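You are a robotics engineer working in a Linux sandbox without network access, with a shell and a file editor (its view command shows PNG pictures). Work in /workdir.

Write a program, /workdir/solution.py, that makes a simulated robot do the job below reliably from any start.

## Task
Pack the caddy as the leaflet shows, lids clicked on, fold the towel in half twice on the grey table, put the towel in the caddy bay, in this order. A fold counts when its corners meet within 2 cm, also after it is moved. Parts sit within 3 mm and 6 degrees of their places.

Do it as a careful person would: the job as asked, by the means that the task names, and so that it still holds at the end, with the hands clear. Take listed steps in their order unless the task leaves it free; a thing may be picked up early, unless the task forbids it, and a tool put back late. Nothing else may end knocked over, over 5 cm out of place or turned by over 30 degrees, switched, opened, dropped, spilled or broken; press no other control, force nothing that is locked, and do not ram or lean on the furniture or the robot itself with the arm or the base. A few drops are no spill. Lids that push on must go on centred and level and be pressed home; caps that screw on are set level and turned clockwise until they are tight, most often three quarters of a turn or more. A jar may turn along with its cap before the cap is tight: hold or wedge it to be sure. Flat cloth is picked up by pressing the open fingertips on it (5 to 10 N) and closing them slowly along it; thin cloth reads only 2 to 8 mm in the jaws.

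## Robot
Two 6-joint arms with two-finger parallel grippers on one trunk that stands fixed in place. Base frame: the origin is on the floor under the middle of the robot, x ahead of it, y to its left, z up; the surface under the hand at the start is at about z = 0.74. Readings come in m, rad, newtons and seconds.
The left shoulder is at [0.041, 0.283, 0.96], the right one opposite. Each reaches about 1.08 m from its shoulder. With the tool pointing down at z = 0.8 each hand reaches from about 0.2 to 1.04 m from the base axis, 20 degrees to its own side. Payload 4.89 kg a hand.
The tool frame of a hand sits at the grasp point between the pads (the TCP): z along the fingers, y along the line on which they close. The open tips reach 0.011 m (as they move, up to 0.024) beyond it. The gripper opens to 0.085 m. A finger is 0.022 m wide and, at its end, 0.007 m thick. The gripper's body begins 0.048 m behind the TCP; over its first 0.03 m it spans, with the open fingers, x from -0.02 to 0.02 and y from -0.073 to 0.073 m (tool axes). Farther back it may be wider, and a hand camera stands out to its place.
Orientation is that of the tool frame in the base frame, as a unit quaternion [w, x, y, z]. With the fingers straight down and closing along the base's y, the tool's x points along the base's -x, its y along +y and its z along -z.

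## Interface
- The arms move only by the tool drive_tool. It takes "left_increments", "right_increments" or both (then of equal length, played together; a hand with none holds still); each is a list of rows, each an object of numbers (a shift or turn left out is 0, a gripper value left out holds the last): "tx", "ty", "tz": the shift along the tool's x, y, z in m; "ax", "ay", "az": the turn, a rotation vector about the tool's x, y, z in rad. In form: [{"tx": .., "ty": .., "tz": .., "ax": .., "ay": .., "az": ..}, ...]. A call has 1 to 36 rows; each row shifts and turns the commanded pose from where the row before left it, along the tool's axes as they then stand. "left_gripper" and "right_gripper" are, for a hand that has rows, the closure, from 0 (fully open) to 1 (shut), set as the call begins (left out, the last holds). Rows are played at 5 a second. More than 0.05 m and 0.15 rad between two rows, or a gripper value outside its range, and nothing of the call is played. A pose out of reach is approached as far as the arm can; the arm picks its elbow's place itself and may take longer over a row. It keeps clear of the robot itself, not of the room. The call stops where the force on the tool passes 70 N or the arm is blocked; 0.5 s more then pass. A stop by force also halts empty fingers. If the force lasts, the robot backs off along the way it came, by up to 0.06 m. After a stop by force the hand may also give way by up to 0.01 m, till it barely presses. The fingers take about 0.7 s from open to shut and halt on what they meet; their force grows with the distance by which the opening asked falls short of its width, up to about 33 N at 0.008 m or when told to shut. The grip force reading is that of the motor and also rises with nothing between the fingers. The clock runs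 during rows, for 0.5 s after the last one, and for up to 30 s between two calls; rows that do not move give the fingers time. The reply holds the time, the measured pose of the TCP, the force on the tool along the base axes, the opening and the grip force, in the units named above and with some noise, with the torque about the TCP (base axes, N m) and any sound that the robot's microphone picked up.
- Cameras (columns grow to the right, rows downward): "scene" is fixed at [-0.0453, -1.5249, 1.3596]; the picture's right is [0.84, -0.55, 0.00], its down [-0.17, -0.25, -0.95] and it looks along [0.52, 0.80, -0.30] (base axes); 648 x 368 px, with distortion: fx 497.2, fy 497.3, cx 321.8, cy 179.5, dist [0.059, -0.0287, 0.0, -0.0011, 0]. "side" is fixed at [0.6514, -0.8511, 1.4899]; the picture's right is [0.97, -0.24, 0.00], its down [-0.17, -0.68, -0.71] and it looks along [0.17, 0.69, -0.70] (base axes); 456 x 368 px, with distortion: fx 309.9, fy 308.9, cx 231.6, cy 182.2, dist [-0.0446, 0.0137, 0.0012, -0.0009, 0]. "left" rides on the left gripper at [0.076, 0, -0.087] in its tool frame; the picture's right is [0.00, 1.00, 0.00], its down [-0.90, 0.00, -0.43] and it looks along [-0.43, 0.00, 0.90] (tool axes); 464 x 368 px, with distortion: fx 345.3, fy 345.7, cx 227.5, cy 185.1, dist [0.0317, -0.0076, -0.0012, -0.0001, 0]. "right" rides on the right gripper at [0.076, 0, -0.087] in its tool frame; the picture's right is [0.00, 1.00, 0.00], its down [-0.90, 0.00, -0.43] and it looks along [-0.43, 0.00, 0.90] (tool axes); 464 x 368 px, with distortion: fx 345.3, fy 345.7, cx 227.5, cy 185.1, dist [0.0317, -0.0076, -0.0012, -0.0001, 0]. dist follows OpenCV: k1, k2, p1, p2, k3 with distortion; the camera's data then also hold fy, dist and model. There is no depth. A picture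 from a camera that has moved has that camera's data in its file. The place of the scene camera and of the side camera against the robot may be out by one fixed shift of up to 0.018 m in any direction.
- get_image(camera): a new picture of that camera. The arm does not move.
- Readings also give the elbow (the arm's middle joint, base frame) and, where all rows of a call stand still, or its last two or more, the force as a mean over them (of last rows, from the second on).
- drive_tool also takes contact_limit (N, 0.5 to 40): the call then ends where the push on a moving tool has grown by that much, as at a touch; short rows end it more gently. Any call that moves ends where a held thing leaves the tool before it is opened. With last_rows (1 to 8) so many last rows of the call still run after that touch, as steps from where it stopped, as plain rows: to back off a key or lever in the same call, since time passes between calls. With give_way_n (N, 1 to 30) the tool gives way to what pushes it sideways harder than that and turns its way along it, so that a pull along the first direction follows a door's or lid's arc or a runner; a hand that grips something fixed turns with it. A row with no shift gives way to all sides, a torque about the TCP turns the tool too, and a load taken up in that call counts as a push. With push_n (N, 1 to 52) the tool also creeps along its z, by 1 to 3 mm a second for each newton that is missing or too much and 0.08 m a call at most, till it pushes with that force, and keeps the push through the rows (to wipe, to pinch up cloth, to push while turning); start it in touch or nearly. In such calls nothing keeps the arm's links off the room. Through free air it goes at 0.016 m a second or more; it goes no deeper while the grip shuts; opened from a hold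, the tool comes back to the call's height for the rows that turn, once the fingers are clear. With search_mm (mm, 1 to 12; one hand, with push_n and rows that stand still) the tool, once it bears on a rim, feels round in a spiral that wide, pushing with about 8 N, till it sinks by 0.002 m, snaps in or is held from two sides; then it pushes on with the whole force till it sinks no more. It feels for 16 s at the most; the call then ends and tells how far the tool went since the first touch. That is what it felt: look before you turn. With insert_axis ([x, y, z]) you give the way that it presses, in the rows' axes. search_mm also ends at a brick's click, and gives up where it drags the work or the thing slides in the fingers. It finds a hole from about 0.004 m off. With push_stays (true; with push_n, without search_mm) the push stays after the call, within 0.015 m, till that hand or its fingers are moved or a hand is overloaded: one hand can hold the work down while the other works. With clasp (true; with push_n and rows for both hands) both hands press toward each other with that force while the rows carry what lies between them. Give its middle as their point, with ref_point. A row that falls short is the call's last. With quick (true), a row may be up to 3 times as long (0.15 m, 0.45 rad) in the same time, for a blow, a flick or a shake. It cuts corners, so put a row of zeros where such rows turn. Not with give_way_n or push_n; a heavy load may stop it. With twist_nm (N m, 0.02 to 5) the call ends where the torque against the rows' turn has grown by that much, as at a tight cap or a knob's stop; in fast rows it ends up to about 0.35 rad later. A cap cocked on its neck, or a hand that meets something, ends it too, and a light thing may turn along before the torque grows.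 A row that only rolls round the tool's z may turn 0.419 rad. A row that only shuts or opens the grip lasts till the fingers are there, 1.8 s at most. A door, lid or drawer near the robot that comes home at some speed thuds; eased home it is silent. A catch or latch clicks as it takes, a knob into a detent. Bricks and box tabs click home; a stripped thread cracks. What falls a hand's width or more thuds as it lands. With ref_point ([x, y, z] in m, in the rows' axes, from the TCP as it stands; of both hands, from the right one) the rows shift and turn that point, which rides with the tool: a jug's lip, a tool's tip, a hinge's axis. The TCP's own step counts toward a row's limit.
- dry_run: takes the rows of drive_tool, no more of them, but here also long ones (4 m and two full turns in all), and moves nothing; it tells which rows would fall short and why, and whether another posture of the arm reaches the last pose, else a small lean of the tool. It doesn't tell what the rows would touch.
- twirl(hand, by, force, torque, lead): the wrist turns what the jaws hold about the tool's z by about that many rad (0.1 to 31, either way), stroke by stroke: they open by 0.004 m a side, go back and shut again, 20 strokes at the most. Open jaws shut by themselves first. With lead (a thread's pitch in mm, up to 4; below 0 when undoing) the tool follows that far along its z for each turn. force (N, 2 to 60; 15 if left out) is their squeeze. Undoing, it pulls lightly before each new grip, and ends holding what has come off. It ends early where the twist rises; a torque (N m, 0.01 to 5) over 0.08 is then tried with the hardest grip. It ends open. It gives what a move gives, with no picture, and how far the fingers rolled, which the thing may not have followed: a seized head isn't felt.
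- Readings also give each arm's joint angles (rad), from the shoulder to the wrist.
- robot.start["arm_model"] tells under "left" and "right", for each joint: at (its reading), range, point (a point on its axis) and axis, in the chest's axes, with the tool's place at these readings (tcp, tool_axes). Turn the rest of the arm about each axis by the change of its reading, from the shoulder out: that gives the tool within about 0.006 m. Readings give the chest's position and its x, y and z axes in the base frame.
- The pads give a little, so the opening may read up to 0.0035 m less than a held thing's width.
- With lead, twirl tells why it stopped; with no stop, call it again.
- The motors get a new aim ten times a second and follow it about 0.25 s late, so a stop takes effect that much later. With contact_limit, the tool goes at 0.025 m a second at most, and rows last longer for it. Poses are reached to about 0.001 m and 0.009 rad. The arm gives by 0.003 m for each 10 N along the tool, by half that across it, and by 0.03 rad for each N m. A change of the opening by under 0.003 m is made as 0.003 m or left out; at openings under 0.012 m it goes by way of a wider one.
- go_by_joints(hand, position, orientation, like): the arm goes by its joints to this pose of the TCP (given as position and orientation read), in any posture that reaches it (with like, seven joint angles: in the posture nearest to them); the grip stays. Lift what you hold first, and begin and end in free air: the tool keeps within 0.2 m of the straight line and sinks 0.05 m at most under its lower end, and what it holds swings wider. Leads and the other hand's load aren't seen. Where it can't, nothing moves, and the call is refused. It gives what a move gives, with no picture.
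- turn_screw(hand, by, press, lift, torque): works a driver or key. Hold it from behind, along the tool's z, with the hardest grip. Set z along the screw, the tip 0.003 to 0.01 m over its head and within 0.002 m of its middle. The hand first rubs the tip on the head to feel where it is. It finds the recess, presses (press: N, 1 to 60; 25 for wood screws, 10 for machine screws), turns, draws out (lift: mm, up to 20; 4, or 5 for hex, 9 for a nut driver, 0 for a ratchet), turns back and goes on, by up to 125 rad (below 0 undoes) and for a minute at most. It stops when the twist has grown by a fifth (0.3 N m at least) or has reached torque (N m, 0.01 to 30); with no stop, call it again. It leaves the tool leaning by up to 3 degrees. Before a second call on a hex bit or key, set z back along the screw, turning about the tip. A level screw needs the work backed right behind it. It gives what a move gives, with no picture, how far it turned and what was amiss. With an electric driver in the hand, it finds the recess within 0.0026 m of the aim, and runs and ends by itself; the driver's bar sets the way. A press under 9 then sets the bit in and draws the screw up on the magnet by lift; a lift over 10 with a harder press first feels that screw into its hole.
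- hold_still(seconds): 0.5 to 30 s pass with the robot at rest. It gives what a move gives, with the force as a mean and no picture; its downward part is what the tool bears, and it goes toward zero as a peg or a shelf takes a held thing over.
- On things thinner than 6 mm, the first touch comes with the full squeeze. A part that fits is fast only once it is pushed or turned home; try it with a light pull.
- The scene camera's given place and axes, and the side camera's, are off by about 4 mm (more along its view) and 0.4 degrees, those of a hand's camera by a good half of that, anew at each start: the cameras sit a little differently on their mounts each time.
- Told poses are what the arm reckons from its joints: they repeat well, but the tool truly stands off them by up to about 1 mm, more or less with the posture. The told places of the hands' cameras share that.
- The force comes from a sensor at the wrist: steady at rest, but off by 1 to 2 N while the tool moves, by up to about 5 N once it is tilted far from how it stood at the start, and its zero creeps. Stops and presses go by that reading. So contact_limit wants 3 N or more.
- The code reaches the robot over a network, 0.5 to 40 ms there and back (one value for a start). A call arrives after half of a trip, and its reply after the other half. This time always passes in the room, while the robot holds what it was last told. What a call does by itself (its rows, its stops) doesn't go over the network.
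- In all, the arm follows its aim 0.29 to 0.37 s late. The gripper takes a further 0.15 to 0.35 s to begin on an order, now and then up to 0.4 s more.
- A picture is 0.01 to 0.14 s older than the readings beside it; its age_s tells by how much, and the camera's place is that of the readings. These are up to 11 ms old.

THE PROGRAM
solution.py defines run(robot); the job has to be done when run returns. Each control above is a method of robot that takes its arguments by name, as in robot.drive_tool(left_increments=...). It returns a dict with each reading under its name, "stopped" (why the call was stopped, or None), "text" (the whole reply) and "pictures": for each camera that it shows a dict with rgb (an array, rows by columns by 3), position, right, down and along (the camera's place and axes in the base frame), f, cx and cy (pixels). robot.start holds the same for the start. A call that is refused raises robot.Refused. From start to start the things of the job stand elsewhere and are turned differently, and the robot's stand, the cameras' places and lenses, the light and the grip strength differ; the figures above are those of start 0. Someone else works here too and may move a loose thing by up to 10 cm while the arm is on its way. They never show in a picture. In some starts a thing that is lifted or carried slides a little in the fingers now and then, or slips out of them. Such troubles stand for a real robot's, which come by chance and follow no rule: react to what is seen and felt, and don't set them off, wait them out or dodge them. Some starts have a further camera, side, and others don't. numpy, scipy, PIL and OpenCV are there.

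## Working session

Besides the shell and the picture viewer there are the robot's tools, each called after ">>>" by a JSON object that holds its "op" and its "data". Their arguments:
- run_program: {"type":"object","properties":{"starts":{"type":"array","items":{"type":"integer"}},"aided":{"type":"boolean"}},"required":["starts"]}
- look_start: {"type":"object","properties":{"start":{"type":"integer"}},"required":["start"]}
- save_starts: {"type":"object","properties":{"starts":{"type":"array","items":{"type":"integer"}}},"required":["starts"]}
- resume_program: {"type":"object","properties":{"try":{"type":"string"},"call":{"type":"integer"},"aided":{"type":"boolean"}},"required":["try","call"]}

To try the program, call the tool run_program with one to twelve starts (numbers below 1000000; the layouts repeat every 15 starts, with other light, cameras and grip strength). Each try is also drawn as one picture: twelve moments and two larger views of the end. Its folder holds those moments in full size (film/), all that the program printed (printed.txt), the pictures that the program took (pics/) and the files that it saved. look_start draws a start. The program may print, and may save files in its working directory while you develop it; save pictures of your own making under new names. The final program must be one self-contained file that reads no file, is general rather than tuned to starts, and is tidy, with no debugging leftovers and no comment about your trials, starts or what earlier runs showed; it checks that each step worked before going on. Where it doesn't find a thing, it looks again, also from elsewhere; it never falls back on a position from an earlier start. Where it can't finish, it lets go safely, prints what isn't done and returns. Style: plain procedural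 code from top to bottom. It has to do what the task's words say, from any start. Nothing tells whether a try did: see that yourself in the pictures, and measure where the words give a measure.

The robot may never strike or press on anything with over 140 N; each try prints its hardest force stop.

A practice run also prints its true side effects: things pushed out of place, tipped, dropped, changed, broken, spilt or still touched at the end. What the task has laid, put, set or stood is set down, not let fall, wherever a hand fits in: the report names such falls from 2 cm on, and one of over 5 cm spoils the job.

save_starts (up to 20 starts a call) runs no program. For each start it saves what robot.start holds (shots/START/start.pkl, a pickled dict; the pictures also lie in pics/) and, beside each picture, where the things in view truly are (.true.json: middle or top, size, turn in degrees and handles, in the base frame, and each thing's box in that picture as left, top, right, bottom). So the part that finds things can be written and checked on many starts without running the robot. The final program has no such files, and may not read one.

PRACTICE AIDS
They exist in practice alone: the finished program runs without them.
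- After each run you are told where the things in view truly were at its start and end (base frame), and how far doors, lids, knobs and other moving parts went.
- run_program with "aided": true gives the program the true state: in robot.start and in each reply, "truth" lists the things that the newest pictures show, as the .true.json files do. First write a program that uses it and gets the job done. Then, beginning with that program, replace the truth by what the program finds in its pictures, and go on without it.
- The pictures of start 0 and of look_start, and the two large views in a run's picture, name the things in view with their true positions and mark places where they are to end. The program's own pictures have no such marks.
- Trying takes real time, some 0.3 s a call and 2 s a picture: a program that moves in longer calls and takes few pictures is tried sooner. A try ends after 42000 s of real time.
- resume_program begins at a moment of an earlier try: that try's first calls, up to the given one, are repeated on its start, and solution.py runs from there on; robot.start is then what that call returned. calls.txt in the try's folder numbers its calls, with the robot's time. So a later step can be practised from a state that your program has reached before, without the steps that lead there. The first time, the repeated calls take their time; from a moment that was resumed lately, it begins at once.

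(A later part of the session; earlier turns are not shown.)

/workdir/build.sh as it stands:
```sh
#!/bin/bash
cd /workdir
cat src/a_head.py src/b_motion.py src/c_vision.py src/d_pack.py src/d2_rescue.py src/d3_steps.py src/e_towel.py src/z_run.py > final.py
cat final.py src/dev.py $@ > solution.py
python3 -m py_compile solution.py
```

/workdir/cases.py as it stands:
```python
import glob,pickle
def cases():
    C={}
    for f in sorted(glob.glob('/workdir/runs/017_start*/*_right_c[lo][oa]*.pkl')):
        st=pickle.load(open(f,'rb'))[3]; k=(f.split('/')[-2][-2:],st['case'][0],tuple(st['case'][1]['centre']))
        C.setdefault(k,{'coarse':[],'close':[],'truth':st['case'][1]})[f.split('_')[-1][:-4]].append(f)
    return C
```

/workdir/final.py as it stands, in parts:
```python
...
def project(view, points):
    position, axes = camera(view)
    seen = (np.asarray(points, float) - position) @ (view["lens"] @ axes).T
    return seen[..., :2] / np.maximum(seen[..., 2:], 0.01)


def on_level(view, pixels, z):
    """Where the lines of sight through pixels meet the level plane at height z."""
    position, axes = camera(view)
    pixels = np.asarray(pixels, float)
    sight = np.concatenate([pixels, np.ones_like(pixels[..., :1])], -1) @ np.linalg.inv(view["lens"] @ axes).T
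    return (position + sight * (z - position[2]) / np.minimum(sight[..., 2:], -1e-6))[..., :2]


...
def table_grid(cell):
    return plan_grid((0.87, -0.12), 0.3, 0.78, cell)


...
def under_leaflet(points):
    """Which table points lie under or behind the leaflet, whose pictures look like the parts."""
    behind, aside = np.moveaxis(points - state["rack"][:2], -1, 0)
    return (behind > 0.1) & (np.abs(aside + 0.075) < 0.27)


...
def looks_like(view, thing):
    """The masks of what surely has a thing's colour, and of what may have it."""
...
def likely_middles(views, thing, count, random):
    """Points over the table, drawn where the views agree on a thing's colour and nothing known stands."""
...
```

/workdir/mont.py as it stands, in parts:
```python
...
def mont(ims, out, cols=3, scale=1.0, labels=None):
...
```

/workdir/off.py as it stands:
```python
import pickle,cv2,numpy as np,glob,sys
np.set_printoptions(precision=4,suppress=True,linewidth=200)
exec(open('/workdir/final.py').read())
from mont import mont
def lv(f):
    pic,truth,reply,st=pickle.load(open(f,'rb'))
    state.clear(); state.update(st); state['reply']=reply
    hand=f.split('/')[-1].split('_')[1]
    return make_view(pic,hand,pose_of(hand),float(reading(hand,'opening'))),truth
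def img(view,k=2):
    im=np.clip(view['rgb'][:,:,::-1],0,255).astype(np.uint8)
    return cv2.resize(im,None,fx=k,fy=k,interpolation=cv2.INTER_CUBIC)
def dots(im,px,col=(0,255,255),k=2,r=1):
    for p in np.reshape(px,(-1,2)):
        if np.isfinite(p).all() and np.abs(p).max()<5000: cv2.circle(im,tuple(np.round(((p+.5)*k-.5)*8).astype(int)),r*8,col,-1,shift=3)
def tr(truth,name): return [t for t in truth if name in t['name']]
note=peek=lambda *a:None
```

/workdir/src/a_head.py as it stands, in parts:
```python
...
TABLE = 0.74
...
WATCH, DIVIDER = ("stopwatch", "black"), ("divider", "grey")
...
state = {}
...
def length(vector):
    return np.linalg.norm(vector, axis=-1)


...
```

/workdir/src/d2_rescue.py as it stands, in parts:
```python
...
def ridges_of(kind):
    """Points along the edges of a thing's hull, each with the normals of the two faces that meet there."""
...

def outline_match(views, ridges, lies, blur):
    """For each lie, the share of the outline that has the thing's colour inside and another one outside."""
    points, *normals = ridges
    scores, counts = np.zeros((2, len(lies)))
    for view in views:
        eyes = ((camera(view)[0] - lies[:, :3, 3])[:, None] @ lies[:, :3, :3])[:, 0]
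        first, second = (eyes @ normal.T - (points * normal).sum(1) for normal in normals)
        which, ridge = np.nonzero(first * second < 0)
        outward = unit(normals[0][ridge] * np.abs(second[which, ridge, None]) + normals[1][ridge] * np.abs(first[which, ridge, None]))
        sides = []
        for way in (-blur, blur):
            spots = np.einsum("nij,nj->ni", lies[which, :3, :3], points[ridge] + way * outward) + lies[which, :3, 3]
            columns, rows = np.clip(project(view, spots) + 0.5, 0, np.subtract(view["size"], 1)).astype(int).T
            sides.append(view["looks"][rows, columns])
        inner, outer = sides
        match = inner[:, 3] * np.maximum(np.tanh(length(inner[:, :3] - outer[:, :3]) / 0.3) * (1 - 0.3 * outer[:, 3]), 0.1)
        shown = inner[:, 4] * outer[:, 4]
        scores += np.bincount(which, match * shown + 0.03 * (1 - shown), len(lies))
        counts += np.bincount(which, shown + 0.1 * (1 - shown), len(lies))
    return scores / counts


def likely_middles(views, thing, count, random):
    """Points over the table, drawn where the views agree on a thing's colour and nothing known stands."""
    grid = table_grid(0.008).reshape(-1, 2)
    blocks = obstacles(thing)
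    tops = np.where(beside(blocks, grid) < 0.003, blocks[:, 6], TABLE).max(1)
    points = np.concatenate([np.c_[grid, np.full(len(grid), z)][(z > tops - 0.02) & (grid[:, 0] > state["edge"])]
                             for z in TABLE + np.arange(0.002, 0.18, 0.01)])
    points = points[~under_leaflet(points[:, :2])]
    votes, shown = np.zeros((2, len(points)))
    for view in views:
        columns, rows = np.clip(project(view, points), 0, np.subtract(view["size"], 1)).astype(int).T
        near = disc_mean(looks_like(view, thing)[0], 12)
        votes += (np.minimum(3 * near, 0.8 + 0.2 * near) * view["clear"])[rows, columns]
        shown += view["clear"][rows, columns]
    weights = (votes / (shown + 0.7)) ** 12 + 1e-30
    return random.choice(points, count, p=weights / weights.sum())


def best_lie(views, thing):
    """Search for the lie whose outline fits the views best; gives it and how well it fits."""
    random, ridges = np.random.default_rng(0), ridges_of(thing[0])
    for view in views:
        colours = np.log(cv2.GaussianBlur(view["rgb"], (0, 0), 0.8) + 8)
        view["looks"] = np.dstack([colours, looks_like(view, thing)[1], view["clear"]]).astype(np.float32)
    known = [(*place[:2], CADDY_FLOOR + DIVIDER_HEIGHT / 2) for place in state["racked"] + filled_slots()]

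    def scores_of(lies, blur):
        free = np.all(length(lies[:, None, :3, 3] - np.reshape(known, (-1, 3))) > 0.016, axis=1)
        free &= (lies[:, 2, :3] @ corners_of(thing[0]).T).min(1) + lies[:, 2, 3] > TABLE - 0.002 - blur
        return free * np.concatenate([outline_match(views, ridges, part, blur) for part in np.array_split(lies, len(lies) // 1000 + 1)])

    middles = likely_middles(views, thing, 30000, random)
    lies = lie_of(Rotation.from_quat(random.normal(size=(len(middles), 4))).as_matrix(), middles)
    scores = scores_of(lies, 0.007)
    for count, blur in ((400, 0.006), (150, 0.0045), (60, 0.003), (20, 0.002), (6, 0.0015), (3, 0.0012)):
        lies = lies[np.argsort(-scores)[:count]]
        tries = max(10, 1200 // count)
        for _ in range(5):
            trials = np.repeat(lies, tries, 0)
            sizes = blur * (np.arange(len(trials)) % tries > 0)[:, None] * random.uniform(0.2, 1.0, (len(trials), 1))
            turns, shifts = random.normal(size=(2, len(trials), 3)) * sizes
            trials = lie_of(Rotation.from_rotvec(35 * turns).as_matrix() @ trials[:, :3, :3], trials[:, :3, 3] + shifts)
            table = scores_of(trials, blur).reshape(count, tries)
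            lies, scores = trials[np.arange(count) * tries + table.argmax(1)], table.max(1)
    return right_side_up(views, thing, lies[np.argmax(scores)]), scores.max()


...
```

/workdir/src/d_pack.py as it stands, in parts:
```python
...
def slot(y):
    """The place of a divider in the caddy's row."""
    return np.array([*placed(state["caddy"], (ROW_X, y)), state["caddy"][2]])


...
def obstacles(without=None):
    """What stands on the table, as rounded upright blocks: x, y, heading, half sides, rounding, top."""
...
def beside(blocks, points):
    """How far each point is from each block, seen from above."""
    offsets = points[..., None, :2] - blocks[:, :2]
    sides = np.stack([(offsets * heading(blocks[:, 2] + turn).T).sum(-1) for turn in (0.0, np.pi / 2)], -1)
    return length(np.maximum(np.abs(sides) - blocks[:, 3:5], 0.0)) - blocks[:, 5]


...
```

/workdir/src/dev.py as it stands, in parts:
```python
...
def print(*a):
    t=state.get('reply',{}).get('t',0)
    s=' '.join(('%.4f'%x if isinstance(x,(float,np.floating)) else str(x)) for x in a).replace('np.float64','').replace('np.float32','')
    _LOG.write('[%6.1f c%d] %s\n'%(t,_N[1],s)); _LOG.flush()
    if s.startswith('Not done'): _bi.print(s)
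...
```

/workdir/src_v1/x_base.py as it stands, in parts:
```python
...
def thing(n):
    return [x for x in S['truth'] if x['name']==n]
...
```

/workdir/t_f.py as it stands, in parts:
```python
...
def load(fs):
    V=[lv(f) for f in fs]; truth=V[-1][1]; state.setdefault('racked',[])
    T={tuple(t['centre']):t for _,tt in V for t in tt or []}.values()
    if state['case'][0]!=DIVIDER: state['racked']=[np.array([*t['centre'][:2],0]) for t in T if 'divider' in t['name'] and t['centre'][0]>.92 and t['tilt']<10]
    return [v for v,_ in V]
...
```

```bash
cd /workdir && cat src/x6.py src/x5.py fake.py t_pack.py t_towel.py emb.py
```

```text
# ---- deliberate drops, for pictures of fallen things
RNG=[None]
def poses_around(point):
    return [within_reach("right", backed(pose_at(point, yaw * DEGREE, tilt * DEGREE), 0.22 / np.cos(tilt * DEGREE)))
            for yaw, tilt in ((-90, 20), (-60, -10), (0, 22), (60, -10), (90, 20))]
def truth_of(name):
    return [t for t in state['truth'] or [] if name in t['name']]
def coarse(): return look('right')
def close(): return look('right')
def check(): return look('right')
def cut(poses,lo,hi):
    hand=state['held']['hand']; P=np.array([pose_of(hand),*poses]); d=np.r_[0,np.cumsum(length(np.diff(P[:,:3],axis=0)))]
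    f=RNG[0].uniform(lo,hi)*d[-1]; mid=np.array([np.interp(f,d,P[:,k]) for k in range(6)])
    end=np.array([np.interp(f+0.04,d,P[:,k]) for k in range(6)])
    held=state['held']
    _mv(hand,*[p for p,x in zip(P[1:],d[1:]) if x<f],mid,step=0.025)
    state['held']=None
    follow({hand:[end]},step=0.02,rest=2,openings={hand:held.get('width',0.003)+0.007})
    state['loose'].pop(held['thing'],None); state['dropped']=(held['thing'],mid)
    print('DROPPED',held['thing'],mid,round(f/d[-1],2))
_mv=move
def study(name):
    thing,mid=state['dropped']
    travel('left',overview_pose('left'))
    travel('right',within_reach('right',pose_at((mid[0]-0.06,mid[1],1.15))),rest=1,opening=FULL_OPENING); check()
    T=[t for t in truth_of(name) if t['tilt']>12 or t['foot_top_z'][0]>0.748]
    T=[t for t in T if not any(length(np.subtract(t['centre'],c))<0.004 for c in state['studied'])]
    print('TRUTH',thing,[(t['centre'],t['yaw'],t['tilt'],t['foot_top_z']) for t in T])
    if not T: return False
    state['studied'].append(T[0]['centre']); state['case']=(thing,T[0])
    for pose in lookouts()[1:5]:
        travel('right',within_reach('right',pose),rest=1); coarse()
    for pose in poses_around(np.array(T[0]['centre'])):
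        travel('right',pose,rest=2); close()
    return True
def drop_one(thing,goal,lo,hi):
    global move
    fetch(thing)
    def m(hand,*poses,**k):
        cut(poses,lo,hi); raise KeyError
    move=m
    try: carry(goal())
    except KeyError: pass
    finally: move=_mv
def pack():
    k=int(np.argmin(length(np.array(BAYS)-[t['top'][:2] for t in state['robot'].start['truth'] if t['name']=='caddy bay'][0])))
    RNG[0]=np.random.default_rng(k); state['studied']=[]
    move_hands({hand: [at_height(pose_of(hand), 1.1), overview_pose(hand)] for hand in HANDS}, openings={hand: FULL_OPENING for hand in HANDS})
    state["caddy"] = search_for("caddy", find_caddy)
    attempt(calibrate)
    behind = pose_at((*placed(state["caddy"], (0.12, 0.02)), 1.05), 0.0, 15 * DEGREE)
    state["rack"] = search_for("rack", find_rack, [behind])
    state['order']=list(COLOURS)
    locate([WATCH,*BOTTLES,*LIDS])
    ys=[-PITCH,0.0,PITCH]; state['filled']=[]
    for y in ys[:k%3]: attempt(insert_divider,y); state['filled'].append(y)
    try:
        D=racked_dividers(); state['racked']=D[1:]
        g=holding_divider(D[0]); global move
        def m(hand,*poses,**kw):
            if not state['held']: return _mv(hand,*poses,**kw)
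            seat=np.array([*placed(state["caddy"], (ROW_X, ys[k%3])), state["caddy"][2]])
            cut([*poses,holding_divider(seat,0.088),holding_divider(seat,0.072)],0.2,1.0); raise KeyError
        move=m
        try: pick_divider(D[0])
        except KeyError: pass
        finally: move=_mv
        study('divider')
    except Trouble as t: print('trouble',t); let_go()
    for kind,n in(('stopwatch',2),('lid',3),('bottle',3)):
        got=0
        for j in range(n):
            thing=WATCH if kind=='stopwatch' else (kind,COLOURS[(k+j)%4])
            try:
                if thing not in state['loose'] and not locate([thing]): continue
                def goal():
                    if kind=='stopwatch':
                        p=np.array([*placed(state['caddy'],POCKET),state['caddy'][2]]); return raised(grasp_for(WATCH,p,p[2]+wrapped(state['held']['turn']),0.0)[0],0.05)
                    return raised(grasp_for(thing,compartment(thing[1]),state['caddy'][2],state['held']['tilt'])[0],0.088 if kind=='bottle' else 0.16)
                drop_one(thing,goal,0.5,0.9)
                if study({'stopwatch':'stopwatch','lid':'bottle lid','bottle':'sports bottle'}[kind]): break
            except Trouble as t: print('trouble',t); let_go()
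def do_towel(): pass

def pack():
    for t in state['robot'].start['truth']:
        if t['name']=='caddy bay': state['bay0']=np.array(t['top'][:2])
    move_hands({hand: [at_height(pose_of(hand), 1.1), overview_pose(hand)] for hand in HANDS}, openings={hand: FULL_OPENING for hand in HANDS})
    state["caddy"] = search_for("caddy", find_caddy)
    attempt(calibrate)
    behind = pose_at((*placed(state["caddy"], (0.12, 0.02)), 1.05), 0.0, 15 * DEGREE)
    state["rack"] = search_for("rack", find_rack, [behind])
    state['order']=list(COLOURS)
    print('PACKED')
# kinematic stand-in: catches coding errors and reach problems offline (no physics, no real pictures)
import json,sys,time,pickle
import numpy as np
src=open('/workdir/final.py').read()
exec(src); np.set_printoptions(precision=3,suppress=True,linewidth=200)
note=lambda *a:None
LOG=[]
class Fake:
    def __init__(s):
        s.p={'left':np.array([.58,.21,1.06]),'right':np.array([.68,-.38,1.04])}; s.R={h:POINTING_DOWN.copy() for h in HANDS}; s.o={h:.085 for h in HANDS}; s.t=0; s.start=s.rep()
    def rep(s):
        r={'text':'heard: snap','stopped':None,'t':s.t}
        for h in HANDS:
            x,y,z,w=Rotation.from_matrix(s.R[h]).as_quat(); r.update({h+'_position':s.p[h].copy(),h+'_orientation':[w,x,y,z],h+'_opening':s.o[h],h+'_force':[0,0,0]})
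        return r
    def drive_tool(s,**k):
        n=0
        for h in HANDS:
            if h+'_gripper' in k:
                s.o[h]=.085*(1-k[h+'_gripper'])
                if len(k[h+'_increments'])==1 and s.o[h]<.06 and round(s.o[h]+.008,4) in (NECK,LID_WIDTH,WATCH_LENGTH,WATCH_WIDTH): s.o[h]+=.008
                if s.o[h]<.002: s.o[h]=.0058
            rows=k.get(h+'_increments',[]); n=max(n,len(rows))
            for r in rows:
                d=np.array([r.get(a,0) for a in('tx','ty','tz')]); a=np.array([r.get(a,0) for a in('ax','ay','az')])
                assert length(d)<=.05 and length(a)<=.15,(d,a)
                s.p[h]=s.p[h]+s.R[h]@d; s.R[h]=s.R[h]@Rotation.from_rotvec(a).as_matrix()
                state['reply']=s.rep(); pose=pose_of(h); LOG.append((h,pose,state['held'] and state['held']['thing']))
                if spare_reach(h,pose)<0: print('  out of reach',h,pose,spare_reach(h,pose),sys._getframe(4).f_code.co_name)
        s.t+=n*.2+.5
        return s.rep()
def layout(s):
    T=json.load(open(f'/workdir/shots/{s}/pics/000_scene.true.json'))['things']; g=lambda n:[x for x in T if x['name']==n]
    b=g('caddy bay')[0]; robot=Fake(); state.clear()
    state.update(robot=robot,reply=robot.start,heard='',held=None,mouth={},order=list(COLOURS),caddy=np.array([*b['top'][:2],np.radians(b['yaw']+90)]),rack=np.array([*g('caddy divider')[1]['centre'][:2],0]),stowed=set(),loose={})
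    tw=g('towel')[0]; cs=np.array(tw['corners'])[:,:2]; state['towel']=np.concatenate([np.linspace(a,b,8) for a,b in zip(cs,np.roll(cs,1,0))]); state['tw']=tw; state['bay0']=np.array(b['top'][:2])
    for k,n in(('bottle','sports bottle'),('lid','bottle lid')):
        for c,x in zip(COLOURS,g(n)): state['loose'][k,c]=np.array([*x['centre'][:2],0])
    w=g('black stopwatch')[0]; state['loose'][WATCH]=np.array([*w['centre'][:2],wrapped(np.radians(w['yaw']+90))])
exec(open('/workdir/fake.py').read())
look=lambda h:None
track_caddy=lambda v:None
sight=lambda v,t:state['loose'][t]
locate=lambda things:things
search_for=lambda n,f,first=():state['loose'][WATCH]
fit=lambda views,shape,colour,place,*a:(np.array(place),0,1.0)
_feel=feel
def feel(hand,pose,limit=5,step=.004):
    if sys._getframe(1).f_code.co_name=='click_lid': pose=raised(pose,.007)
    return _feel(hand,pose,limit,step)
ims=[]
for s in map(int,sys.argv[1:]):
    layout(s); LOG.clear(); t0=time.time(); B=obstacles()
    im=np.full((520,1000,3),255,np.uint8); P=lambda p:(int((0.45-p[1])*1000*.95),int((1.1-p[0])*1000*.95))
    g=plan_grid((.85,-.1),.27,.55,.003); m=beside(B,g).min(-1)<0
    for p in g[m]: cv2.circle(im,P(p),2,(190,190,190),-1)
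    try:
        for kind,f in(('bottle',stow_bottle),('lid',click_lid)):
            for _ in COLOURS: stow_next(kind,f)
        stow_watch()
    except Trouble as t: print('TROUBLE',t)
    print(s,'sim',round(state['robot'].t),'cpu',round(time.time()-t0,1))
    for h,p,t in LOG:
        if t:
            base={'bottle':.845+.04,'lid':.765,'stopwatch':.77}[t[0]]
            cv2.circle(im,P(p),int(2+max(0,p[2]-base)*70),{'bottle':(0,0,255),'lid':(255,0,0),'stopwatch':(0,0,0)}[t[0]],1)
    ims.append(im)
from mont import mont
mont(ims,'v/paths.png',3,.6)
exec(open('/workdir/fake.py').read())
peek=lambda *t:None
def poly(c):
    c=np.array(c,float); p=loop(c,0.001); return p,np.ones(len(p),bool)
def look(h): return h
stage=[0]
def find_towel(view,cell): return None if view=='right' else np.array(state['tw']['own_corners'])[:,:2]
def edge_near(hand,point,way,aside): return np.array(point)
def towel_outline(view,z=0):
    f=sys._getframe(1).f_code.co_name; y=state['middle']
    if f=='trail': return poly([(.82,y+.38),(.66,y+.16),(.69,y-.07),(.84,y+.11)])
    if f=='first_fold' or f=='<listcomp>': return poly([(.576,y-.137),(.78,y-.137),(.78,y+.137),(.576,y+.137)])
    if f=='lay_triangle':
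        h=tips_of('left')[:2]; return poly([h,h+(-.21,-.12),h+(-.02,-.42)])
    stage[0]+=1
    A=np.array(state['tw']['own_corners'])[3,:2]; n=.572
    return poly([None,[A,A+(.02,-.2),A+(.3,-.2),A+(.25,.0)],[(n+.02,y-.137),(n+.414,y-.137),(n+.414,y+.137),(n,y+.137)],[(n+.02,y-.137),(n+.414,y-.137),(n+.414,y+.137),(n+.02,y+.137)],[(n,y-.137),(n+.414,y-.137),(n+.414,y+.137),(n,y+.137)],[(n,y-.137),(n+.21,y-.137),(n+.21,y+.137),(n,y+.137)],
       [(n,y-.137),(n+.21,y-.137),(n+.21,y),(n,y)],placed(state['caddy'],[(-.075,-.105),(.065,-.105),(.065,.105),(-.075,.105)])][stage[0]])
def q4(h,p):
    last,mid,first=wrist_joints(h,p); o=first-PAN_AXIS[h]; d=length(o); fw=unit(o*[1,1,0])
    a=np.arctan2(length(o[:2]),o[2]); q1=a-np.arccos(np.clip((.4277**2+d*d-.392**2)/(2*.4277*d),-1,1)); q3=np.pi-np.arccos(np.clip((.4277**2+.392**2-d*d)/(2*.4277*.392),-1,1))
    z=tool_axes(p)[:,2]; return q1+q3+np.arctan2(z@fw,-z[2])
print('model check',q4('right',backed(np.array([.552,-.06,.7313,70*DEGREE,0,np.pi/2]),tip_reach(0))),4.33)
for s in (0,9,11,4,7,2,5,14):
    layout(s); state['stowed']={(k,c) for k in('bottle','lid') for c in COLOURS}; state['loose']={}
    state['pinching']=set(); state['edge']=.595; stage[0]=0; BAYS=[[9,9]]*(s+(s%15+6)%15%6==0 or s)+[state['bay0']] if 0 else [[9,9]]*[1,2,4,5][s%4]+[state['bay0']]; LOG.clear(); do_towel()
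    B=obstacles(); B=B[B[:,6]!=TABLE+.05]
    room=min((clearance(B,h,p,0.03),h,tuple(p.round(3).tolist())) for h,p,_ in LOG[40:] if p[1]<state['middle']-.05 and p[0]>.65 and p[2]>.8)
    print(s,round(state['middle'],3),round(state['robot'].t),'max q4',round(max(q4(h,p) for h,p,_ in LOG),2),stage,room)
import sys,pickle,base64,zlib
st=pickle.load(open(sys.argv[1],'rb'))[3]; st.pop('truth',None)
print("import base64,zlib\n_ST=_pk.loads(zlib.decompress(base64.b64decode(%r)))"%base64.b64encode(zlib.compress(pickle.dumps(st))))
```

```bash
cd /workdir && sed -i "s/for t in tt or \[\]}/for t in tt or [] if 'centre' in t}/" t_f.py && ./build.sh && time python3 t_f.py divider
```

```text
60 grey  | coarse 0.65 err [ 159 -145   78] tilt 41 (45) 4s | close 0.52 err [205 119 -34] tilt 107 (45) 5s
61 grey  | coarse 0.78 err [  35 -108  135] tilt 137 (90) 4s | close 0.69 err [1 1 2] tilt 90 (90) 5s
64 grey  | coarse 0.73 err [ 191 -208   49] tilt 148 (58) 4s | close 0.54 err [196  60 -39] tilt 115 (58) 6s
65 grey  | coarse 0.81 err [-3 -1  3] tilt 158 (159) 4s | close 0.84 err [-1  0  1] tilt 157 (159) 5s
66 grey  | coarse 0.66 err [ 150 -204   67] tilt 135 (49) 4s | close 0.52 err [192  84 -39] tilt 76 (49) 4s
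67 grey  | coarse 0.75 err [ 181 -249  -40] tilt 86 (42) 5s | close 0.54 err [174 -81 -45] tilt 111 (42) 5s
68 grey  | coarse 0.59 err [ 121 -122  -30] tilt 87 (19) 4s | close 0.56 err [ -83 -112  -20] tilt 149 (19) 6s
69 grey  | coarse 0.63 err [215 165 -33] tilt 126 (133) 4s | close 0.60 err [212 176 -31] tilt 98 (133) 5s
70 grey  | coarse 0.65 err [148 -42  74] tilt 38 (45) 4s | close 0.53 err [187  32 -32] tilt 104 (45) 5s
real	1m36.348s
user	1m39.152s
sys	0m1.725s
```

View /workdir/v/divider.png

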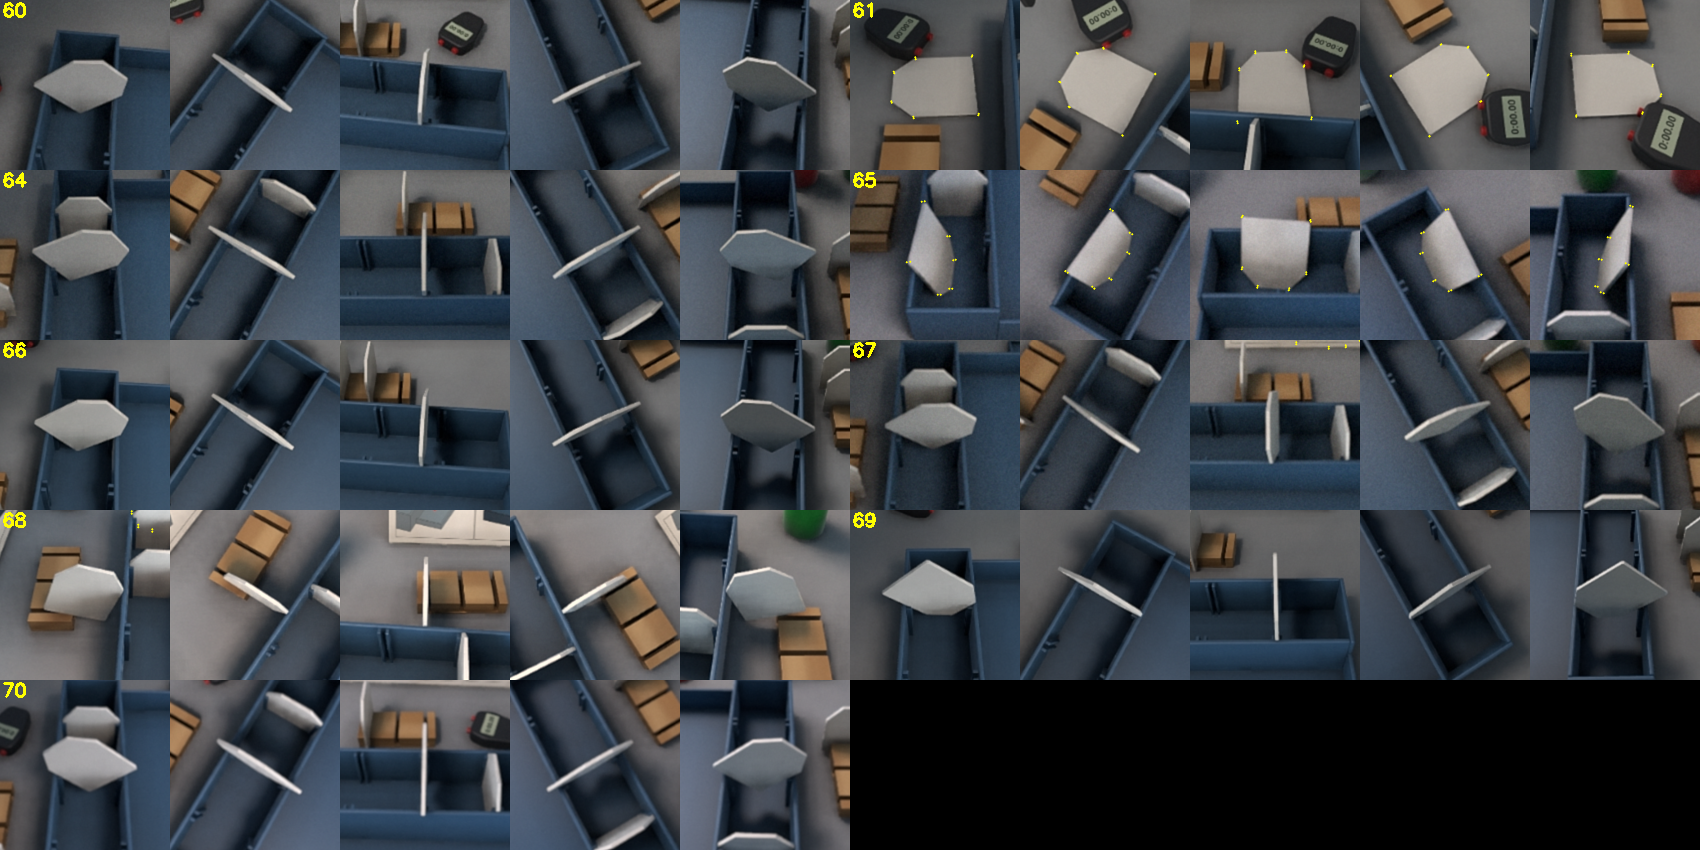

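```bash
cd /workdir && python3 - <<'E'
import re
s=open('src/d2_rescue.py').read()
s=s.replace('''    grid = table_grid(0.008).reshape(-1, 2)
    blocks = obstacles(thing)
    tops = np.where(beside(blocks, grid) < 0.003, blocks[:, 6], TABLE).max(1)
    points = np.concatenate([np.c_[grid, np.full(len(grid), z)][(z > tops - 0.02) & (grid[:, 0] > state["edge"])]
                             for z in TABLE + np.arange(0.002, 0.18, 0.01)])
    points = points[~under_leaflet(points[:, :2])]
''','''    grid = table_grid(0.008).reshape(-1, 2)
    grid = grid[~under_leaflet(grid + (0.025, 0.0)) & (grid[:, 0] > state["edge"])]
    if thing == DIVIDER:
        grid = grid[length(grid - (slot(0.0) + state["rack"])[:2] / 2) < 0.18]
    blocks = obstacles(thing)
    tops = np.where(beside(blocks, grid) < 0.045, blocks[:, 6], TABLE).max(1)
    points = np.concatenate([np.c_[grid, np.full(len(grid), z)][z < tops + 0.04] for z in TABLE + np.arange(0.002, 0.2, 0.01)])
''')
s=s.replace('''        free &= (lies[:, 2, :3] @''','''        free &= ~under_leaflet(lies[:, :2, 3] + (0.025, 0.0))
        free &= (lies[:, 2, :3] @''')
open('src/d2_rescue.py','w').write(s)
E
./build.sh && time python3 t_f.py divider
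```

```text
60 grey  | coarse 0.52 err [188 145  -5] tilt 43 (45) 4s | close 0.65 err [ 1  1 -1] tilt 156 (45) 5s
61 grey  | coarse 0.62 err [-94   2 103] tilt 60 (90) 4s | close 0.69 err [1 1 2] tilt 91 (90) 6s
64 grey  | coarse 0.70 err [ 166 -125   -1] tilt 110 (58) 4s | close 0.86 err [0 1 1] tilt 56 (58) 5s
65 grey  | coarse 0.81 err [-3 -1  3] tilt 157 (159) 4s | close 0.84 err [-1  0  1] tilt 157 (159) 5s
66 grey  | coarse 0.56 err [106 111  81] tilt 67 (49) 3s | close 0.54 err [131 108  67] tilt 142 (49) 3s
67 grey  | coarse 0.54 err [165 -84 -12] tilt 102 (42) 4s | close 0.82 err [-2  2  0] tilt 44 (42) 5s
68 grey  | coarse 0.60 err [ 106 -115  -13] tilt 124 (19) 4s | close 0.56 err [  99 -107  -25] tilt 114 (19) 5s
69 grey  | coarse 0.59 err [180 -14 -22] tilt 68 (133) 4s | close 0.82 err [-1 -1  1] tilt 132 (133) 5s
70 grey  | coarse 0.55 err [155 -46  -8] tilt 45 (45) 4s | close 0.78 err [-1  1  3] tilt 41 (45) 6s
real	1m29.644s
user	1m30.610s
sys	0m0.315s
```

```bash
cd /workdir && cat > t_g.py <<'E'
exec(open('t_f.py').read().split("rows=[]")[0])
ims=[]
for k,c in cases().items():
    if k[1][0]!=sys.argv[1] or k[0] not in sys.argv[2].split(','): continue
    V=load(c[sys.argv[3]])
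    M=likely_middles(V,k[1],3000,np.random.default_rng(0))
    print(k[0],(length(M-c['truth']['centre'])<0.012).mean(),state['racked'],state['filled'])
    for v in V[:4]:
        im=img(v,1); a,b=looks_like(v,k[1]); im[a>0]=im[a>0]*[0.3,1,0.3]
        dots(im,project(v,M[:300]),(0,0,255),1); ims.append(im[::-1,::-1].copy())
mont(ims,'v/g.png',4,1)
E
python3 t_g.py divider 60,66,68 close
```

```text
60 0.0013333333333333333 [array([ 0.9635, -0.3598, -0.0074]), array([ 0.9636, -0.3238, -0.0084])] []
66 0.0006666666666666666 [array([ 0.964 , -0.3108, -0.0016]), array([ 0.9639, -0.2747, -0.0009])] []
68 0.0003333333333333333 [] [-0.068, 0.0]
```

View /workdir/v/g.png

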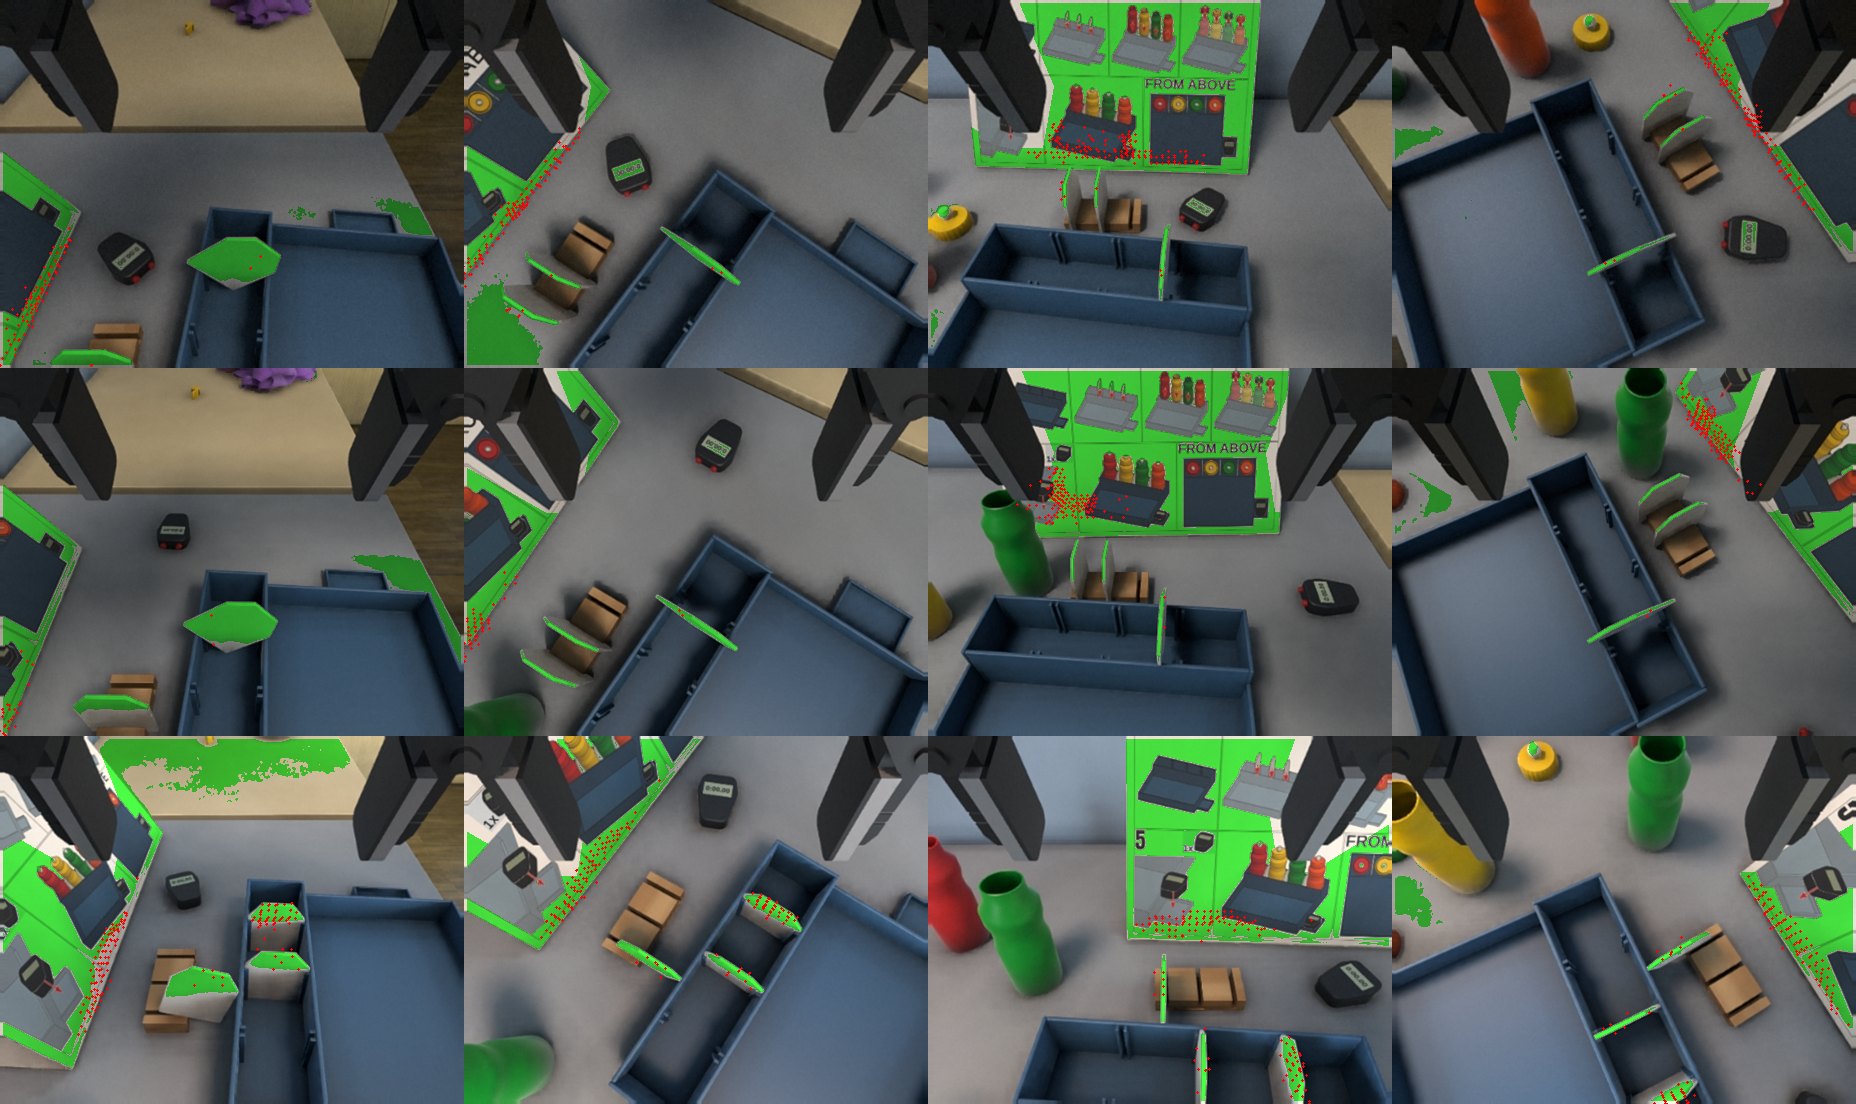

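```bash
cd /workdir && python3 - <<'E'
s=open('src/d2_rescue.py').read()
s=s.replace('''def outline_match(''','''def past_leaflet(view):
    """The view without the leaflet."""
    pixels = np.moveaxis(np.indices(view["size"]), 0, -1).swapaxes(0, 1)
    return {**view, "clear": view["clear"] * ~under_leaflet(on_level(view, pixels, TABLE) + (0.035, 0.0))}


def outline_match(''')
s=s.replace('''    random, ridges = np.random.default_rng(0), ridges_of(thing[0])
''','''    random, ridges, views = np.random.default_rng(0), ridges_of(thing[0]), [past_leaflet(view) for view in views]
''')
s=s.replace("np.minimum(3 * near, 0.8 + 0.2 * near)","np.minimum(6 * near, 0.9 + 0.1 * near)")
s=s.replace('''    votes, shown = np.zeros((2, len(points)))
''','''    points = points[np.all((beside(blocks, points) > 0.006) | (points[:, 2:] > blocks[:, 6]), axis=1)]
    votes, shown = np.zeros((2, len(points)))
''')
s=s.replace("        free &= ~under_leaflet(lies[:, :2, 3] + (0.025, 0.0))\n","")
open('src/d2_rescue.py','w').write(s)
E
sed -i "s/V=load(c\[sys.argv\[3\]\])/V=[past_leaflet(v) for v in load(c[sys.argv[3]])]/" t_g.py; ./build.sh && python3 t_g.py divider 60,66,68 coarse;  python3 t_g.py divider 60,66,68 close; time python3 t_f.py divider
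```

```text
60 0.0 [array([ 0.9635, -0.3598, -0.0074]), array([ 0.9636, -0.3238, -0.0084])] []
66 0.0 [array([ 0.964 , -0.3108, -0.0016]), array([ 0.9639, -0.2747, -0.0009])] []
68 0.0026666666666666666 [] [-0.068, 0.0]
60 0.019666666666666666 [array([ 0.9635, -0.3598, -0.0074]), array([ 0.9636, -0.3238, -0.0084])] []
66 0.044333333333333336 [array([ 0.964 , -0.3108, -0.0016]), array([ 0.9639, -0.2747, -0.0009])] []
68 0.006 [] [-0.068, 0.0]
60 grey  | coarse 0.64 err [124 116 -18] tilt 145 (45) 3s | close 0.79 err [-1  0 -1] tilt 47 (45) 5s
61 grey  | coarse 0.62 err [ 20 132  60] tilt 12 (90) 4s | close 0.69 err [1 1 2] tilt 91 (90) 6s
64 grey  | coarse 0.68 err [ -8 -71  11] tilt 35 (58) 4s | close 0.86 err [0 1 1] tilt 55 (58) 6s
65 grey  | coarse 0.81 err [-3 -1  4] tilt 158 (159) 4s | close 0.84 err [-1 -1  1] tilt 157 (159) 4s
66 grey  | coarse 0.81 err [-4  1  4] tilt 48 (49) 4s | close 0.83 err [-1  0  0] tilt 47 (49) 5s
67 grey  | coarse 0.80 err [-2  1  3] tilt 43 (42) 4s | close 0.82 err [-1  2  0] tilt 44 (42) 6s
68 grey  | coarse 0.64 err [-1 -1  3] tilt 17 (19) 5s | close 0.77 err [ 0 -1  1] tilt 20 (19) 6s
69 grey  | coarse 0.68 err [ 10   7 -30] tilt 126 (133) 4s | close 0.82 err [-1 -1  2] tilt 132 (133) 7s
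70 grey  | coarse 0.79 err [1 0 0] tilt 43 (45) 5s | close 0.80 err [-1  1  3] tilt 46 (45) 6s
real	1m39.463s
user	1m37.216s
sys	0m1.702s
```

```bash
cd /workdir && (python3 t_f.py stopwatch > v/o1.txt & python3 t_f.py lid > v/o2.txt; wait; python3 t_f.py bottle > v/o3.txt); cat v/o1.txt v/o2.txt v/o3.txt
```

```text
61 black  | coarse 0.68 err [-5 -5 37] tilt 69 (90) 8s | close 0.74 err [2 1 1] tilt 88 (90) 9s
62 black  | coarse 0.69 err [264 -99  22] tilt 101 (180) 8s | close 0.63 err [ 0 -1  0] tilt 169 (180) 10s
64 black  | coarse 0.68 err [ 289 -163    5] tilt 112 (90) 7s | close 0.68 err [0 0 0] tilt 86 (90) 8s
65 black  | coarse 0.58 err [-13 324  23] tilt 85 (13) 7s | close 0.62 err [0 0 1] tilt 18 (13) 8s
67 black  | coarse 0.48 err [-42 708  54] tilt 125 (180) 9s | close 0.61 err [-1 -1  2] tilt 156 (180) 9s
68 black  | coarse 0.69 err [ -7 -11  51] tilt 87 (90) 8s | close 0.69 err [ 0 -1  1] tilt 92 (90) 9s
69 black  | coarse 0.53 err [217 233  65] tilt 72 (0) 7s | close 0.63 err [ 0 -1  1] tilt 4 (0) 9s
70 black  | coarse 0.51 err [-32  -8  11] tilt 106 (0) 8s | close 0.61 err [ 0 -2  3] tilt 24 (0) 10s
71 black  | coarse 0.49 err [135 231  44] tilt 115 (14) 8s | close 0.64 err [0 2 1] tilt 16 (14) 8s
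60 yellow  | coarse 0.66 err [-13   4   8] tilt 120 (135) 8s | close 0.84 err [-2  1  2] tilt 136 (135) 8s
61 yellow  | coarse 0.88 err [1 1 1] tilt 143 (136) 8s | close 0.87 err [0 2 4] tilt 139 (136) 9s
65 yellow  | coarse 0.90 err [-9  2 19] tilt 27 (136) 7s | close 0.92 err [-1  1  3] tilt 139 (136) 8s
66 orange  | coarse 0.74 err [-177  416  153] tilt 45 (136) 7s | close 0.67 err [0 0 2] tilt 132 (136) 8s
67 orange  | coarse 0.83 err [-8  0 14] tilt 17 (136) 8s | close 0.90 err [-2  2  2] tilt 138 (136) 9s
68 red  | coarse 0.85 err [-9  2 15] tilt 2 (136) 7s | close 0.89 err [-2  1  2] tilt 135 (136) 9s
69 yellow  | coarse 0.80 err [-8 -8 16] tilt 41 (134) 7s | close 0.86 err [-1 -1  2] tilt 136 (134) 8s
70 green  | coarse 0.78 err [10 -3 15] tilt 42 (136) 7s | close 0.89 err [ 0 -1  1] tilt 137 (136) 8s
71 orange  | coarse 0.73 err [-7 -3  7] tilt 141 (136) 6s | close 0.67 err [-2  2  4] tilt 136 (136) 9s
60 red  | coarse 0.70 err [-6  0 20] tilt 109 (91) 6s | close 0.62 err [-2 -1 -1] tilt 89 (91) 9s
61 yellow  | coarse 0.70 err [0 3 3] tilt 113 (109) 7s | close 0.89 err [-1  1  1] tilt 109 (109) 8s
62 orange  | coarse 0.65 err [ 21 103  38] tilt 173 (90) 7s | close 0.54 err [ 22 102  49] tilt 4 (90) 8s
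63 red  | coarse 0.70 err [ 0 -1  1] tilt 86 (85) 5s | close 0.73 err [1 0 1] tilt 82 (85) 7s
64 red  | coarse 0.65 err [-2  3  2] tilt 96 (91) 7s | close 0.64 err [-1  1 -2] tilt 89 (91) 8s
65 orange  | coarse 0.57 err [ -31 -151    7] tilt 141 (48) 7s | close 0.61 err [ -53 -160   -4] tilt 91 (48) 8s
66 green  | coarse 0.65 err [ 23 -22   1] tilt 93 (91) 7s | close 0.75 err [ 2 -2 -1] tilt 90 (91) 13s
67 red  | coarse 0.66 err [-2  2  1] tilt 93 (91) 7s | close 0.74 err [-1  0 -2] tilt 90 (91) 11s
68 red  | coarse 0.69 err [ 1  1 -1] tilt 90 (91) 7s | close 0.62 err [0 0 1] tilt 88 (91) 9s
69 yellow  | coarse 0.80 err [1 2 6] tilt 116 (113) 8s | close 0.85 err [0 0 1] tilt 114 (113) 9s
70 green  | coarse 0.78 err [-1  3  2] tilt 88 (91) 8s | close 0.78 err [0 1 1] tilt 91 (91) 10s
```

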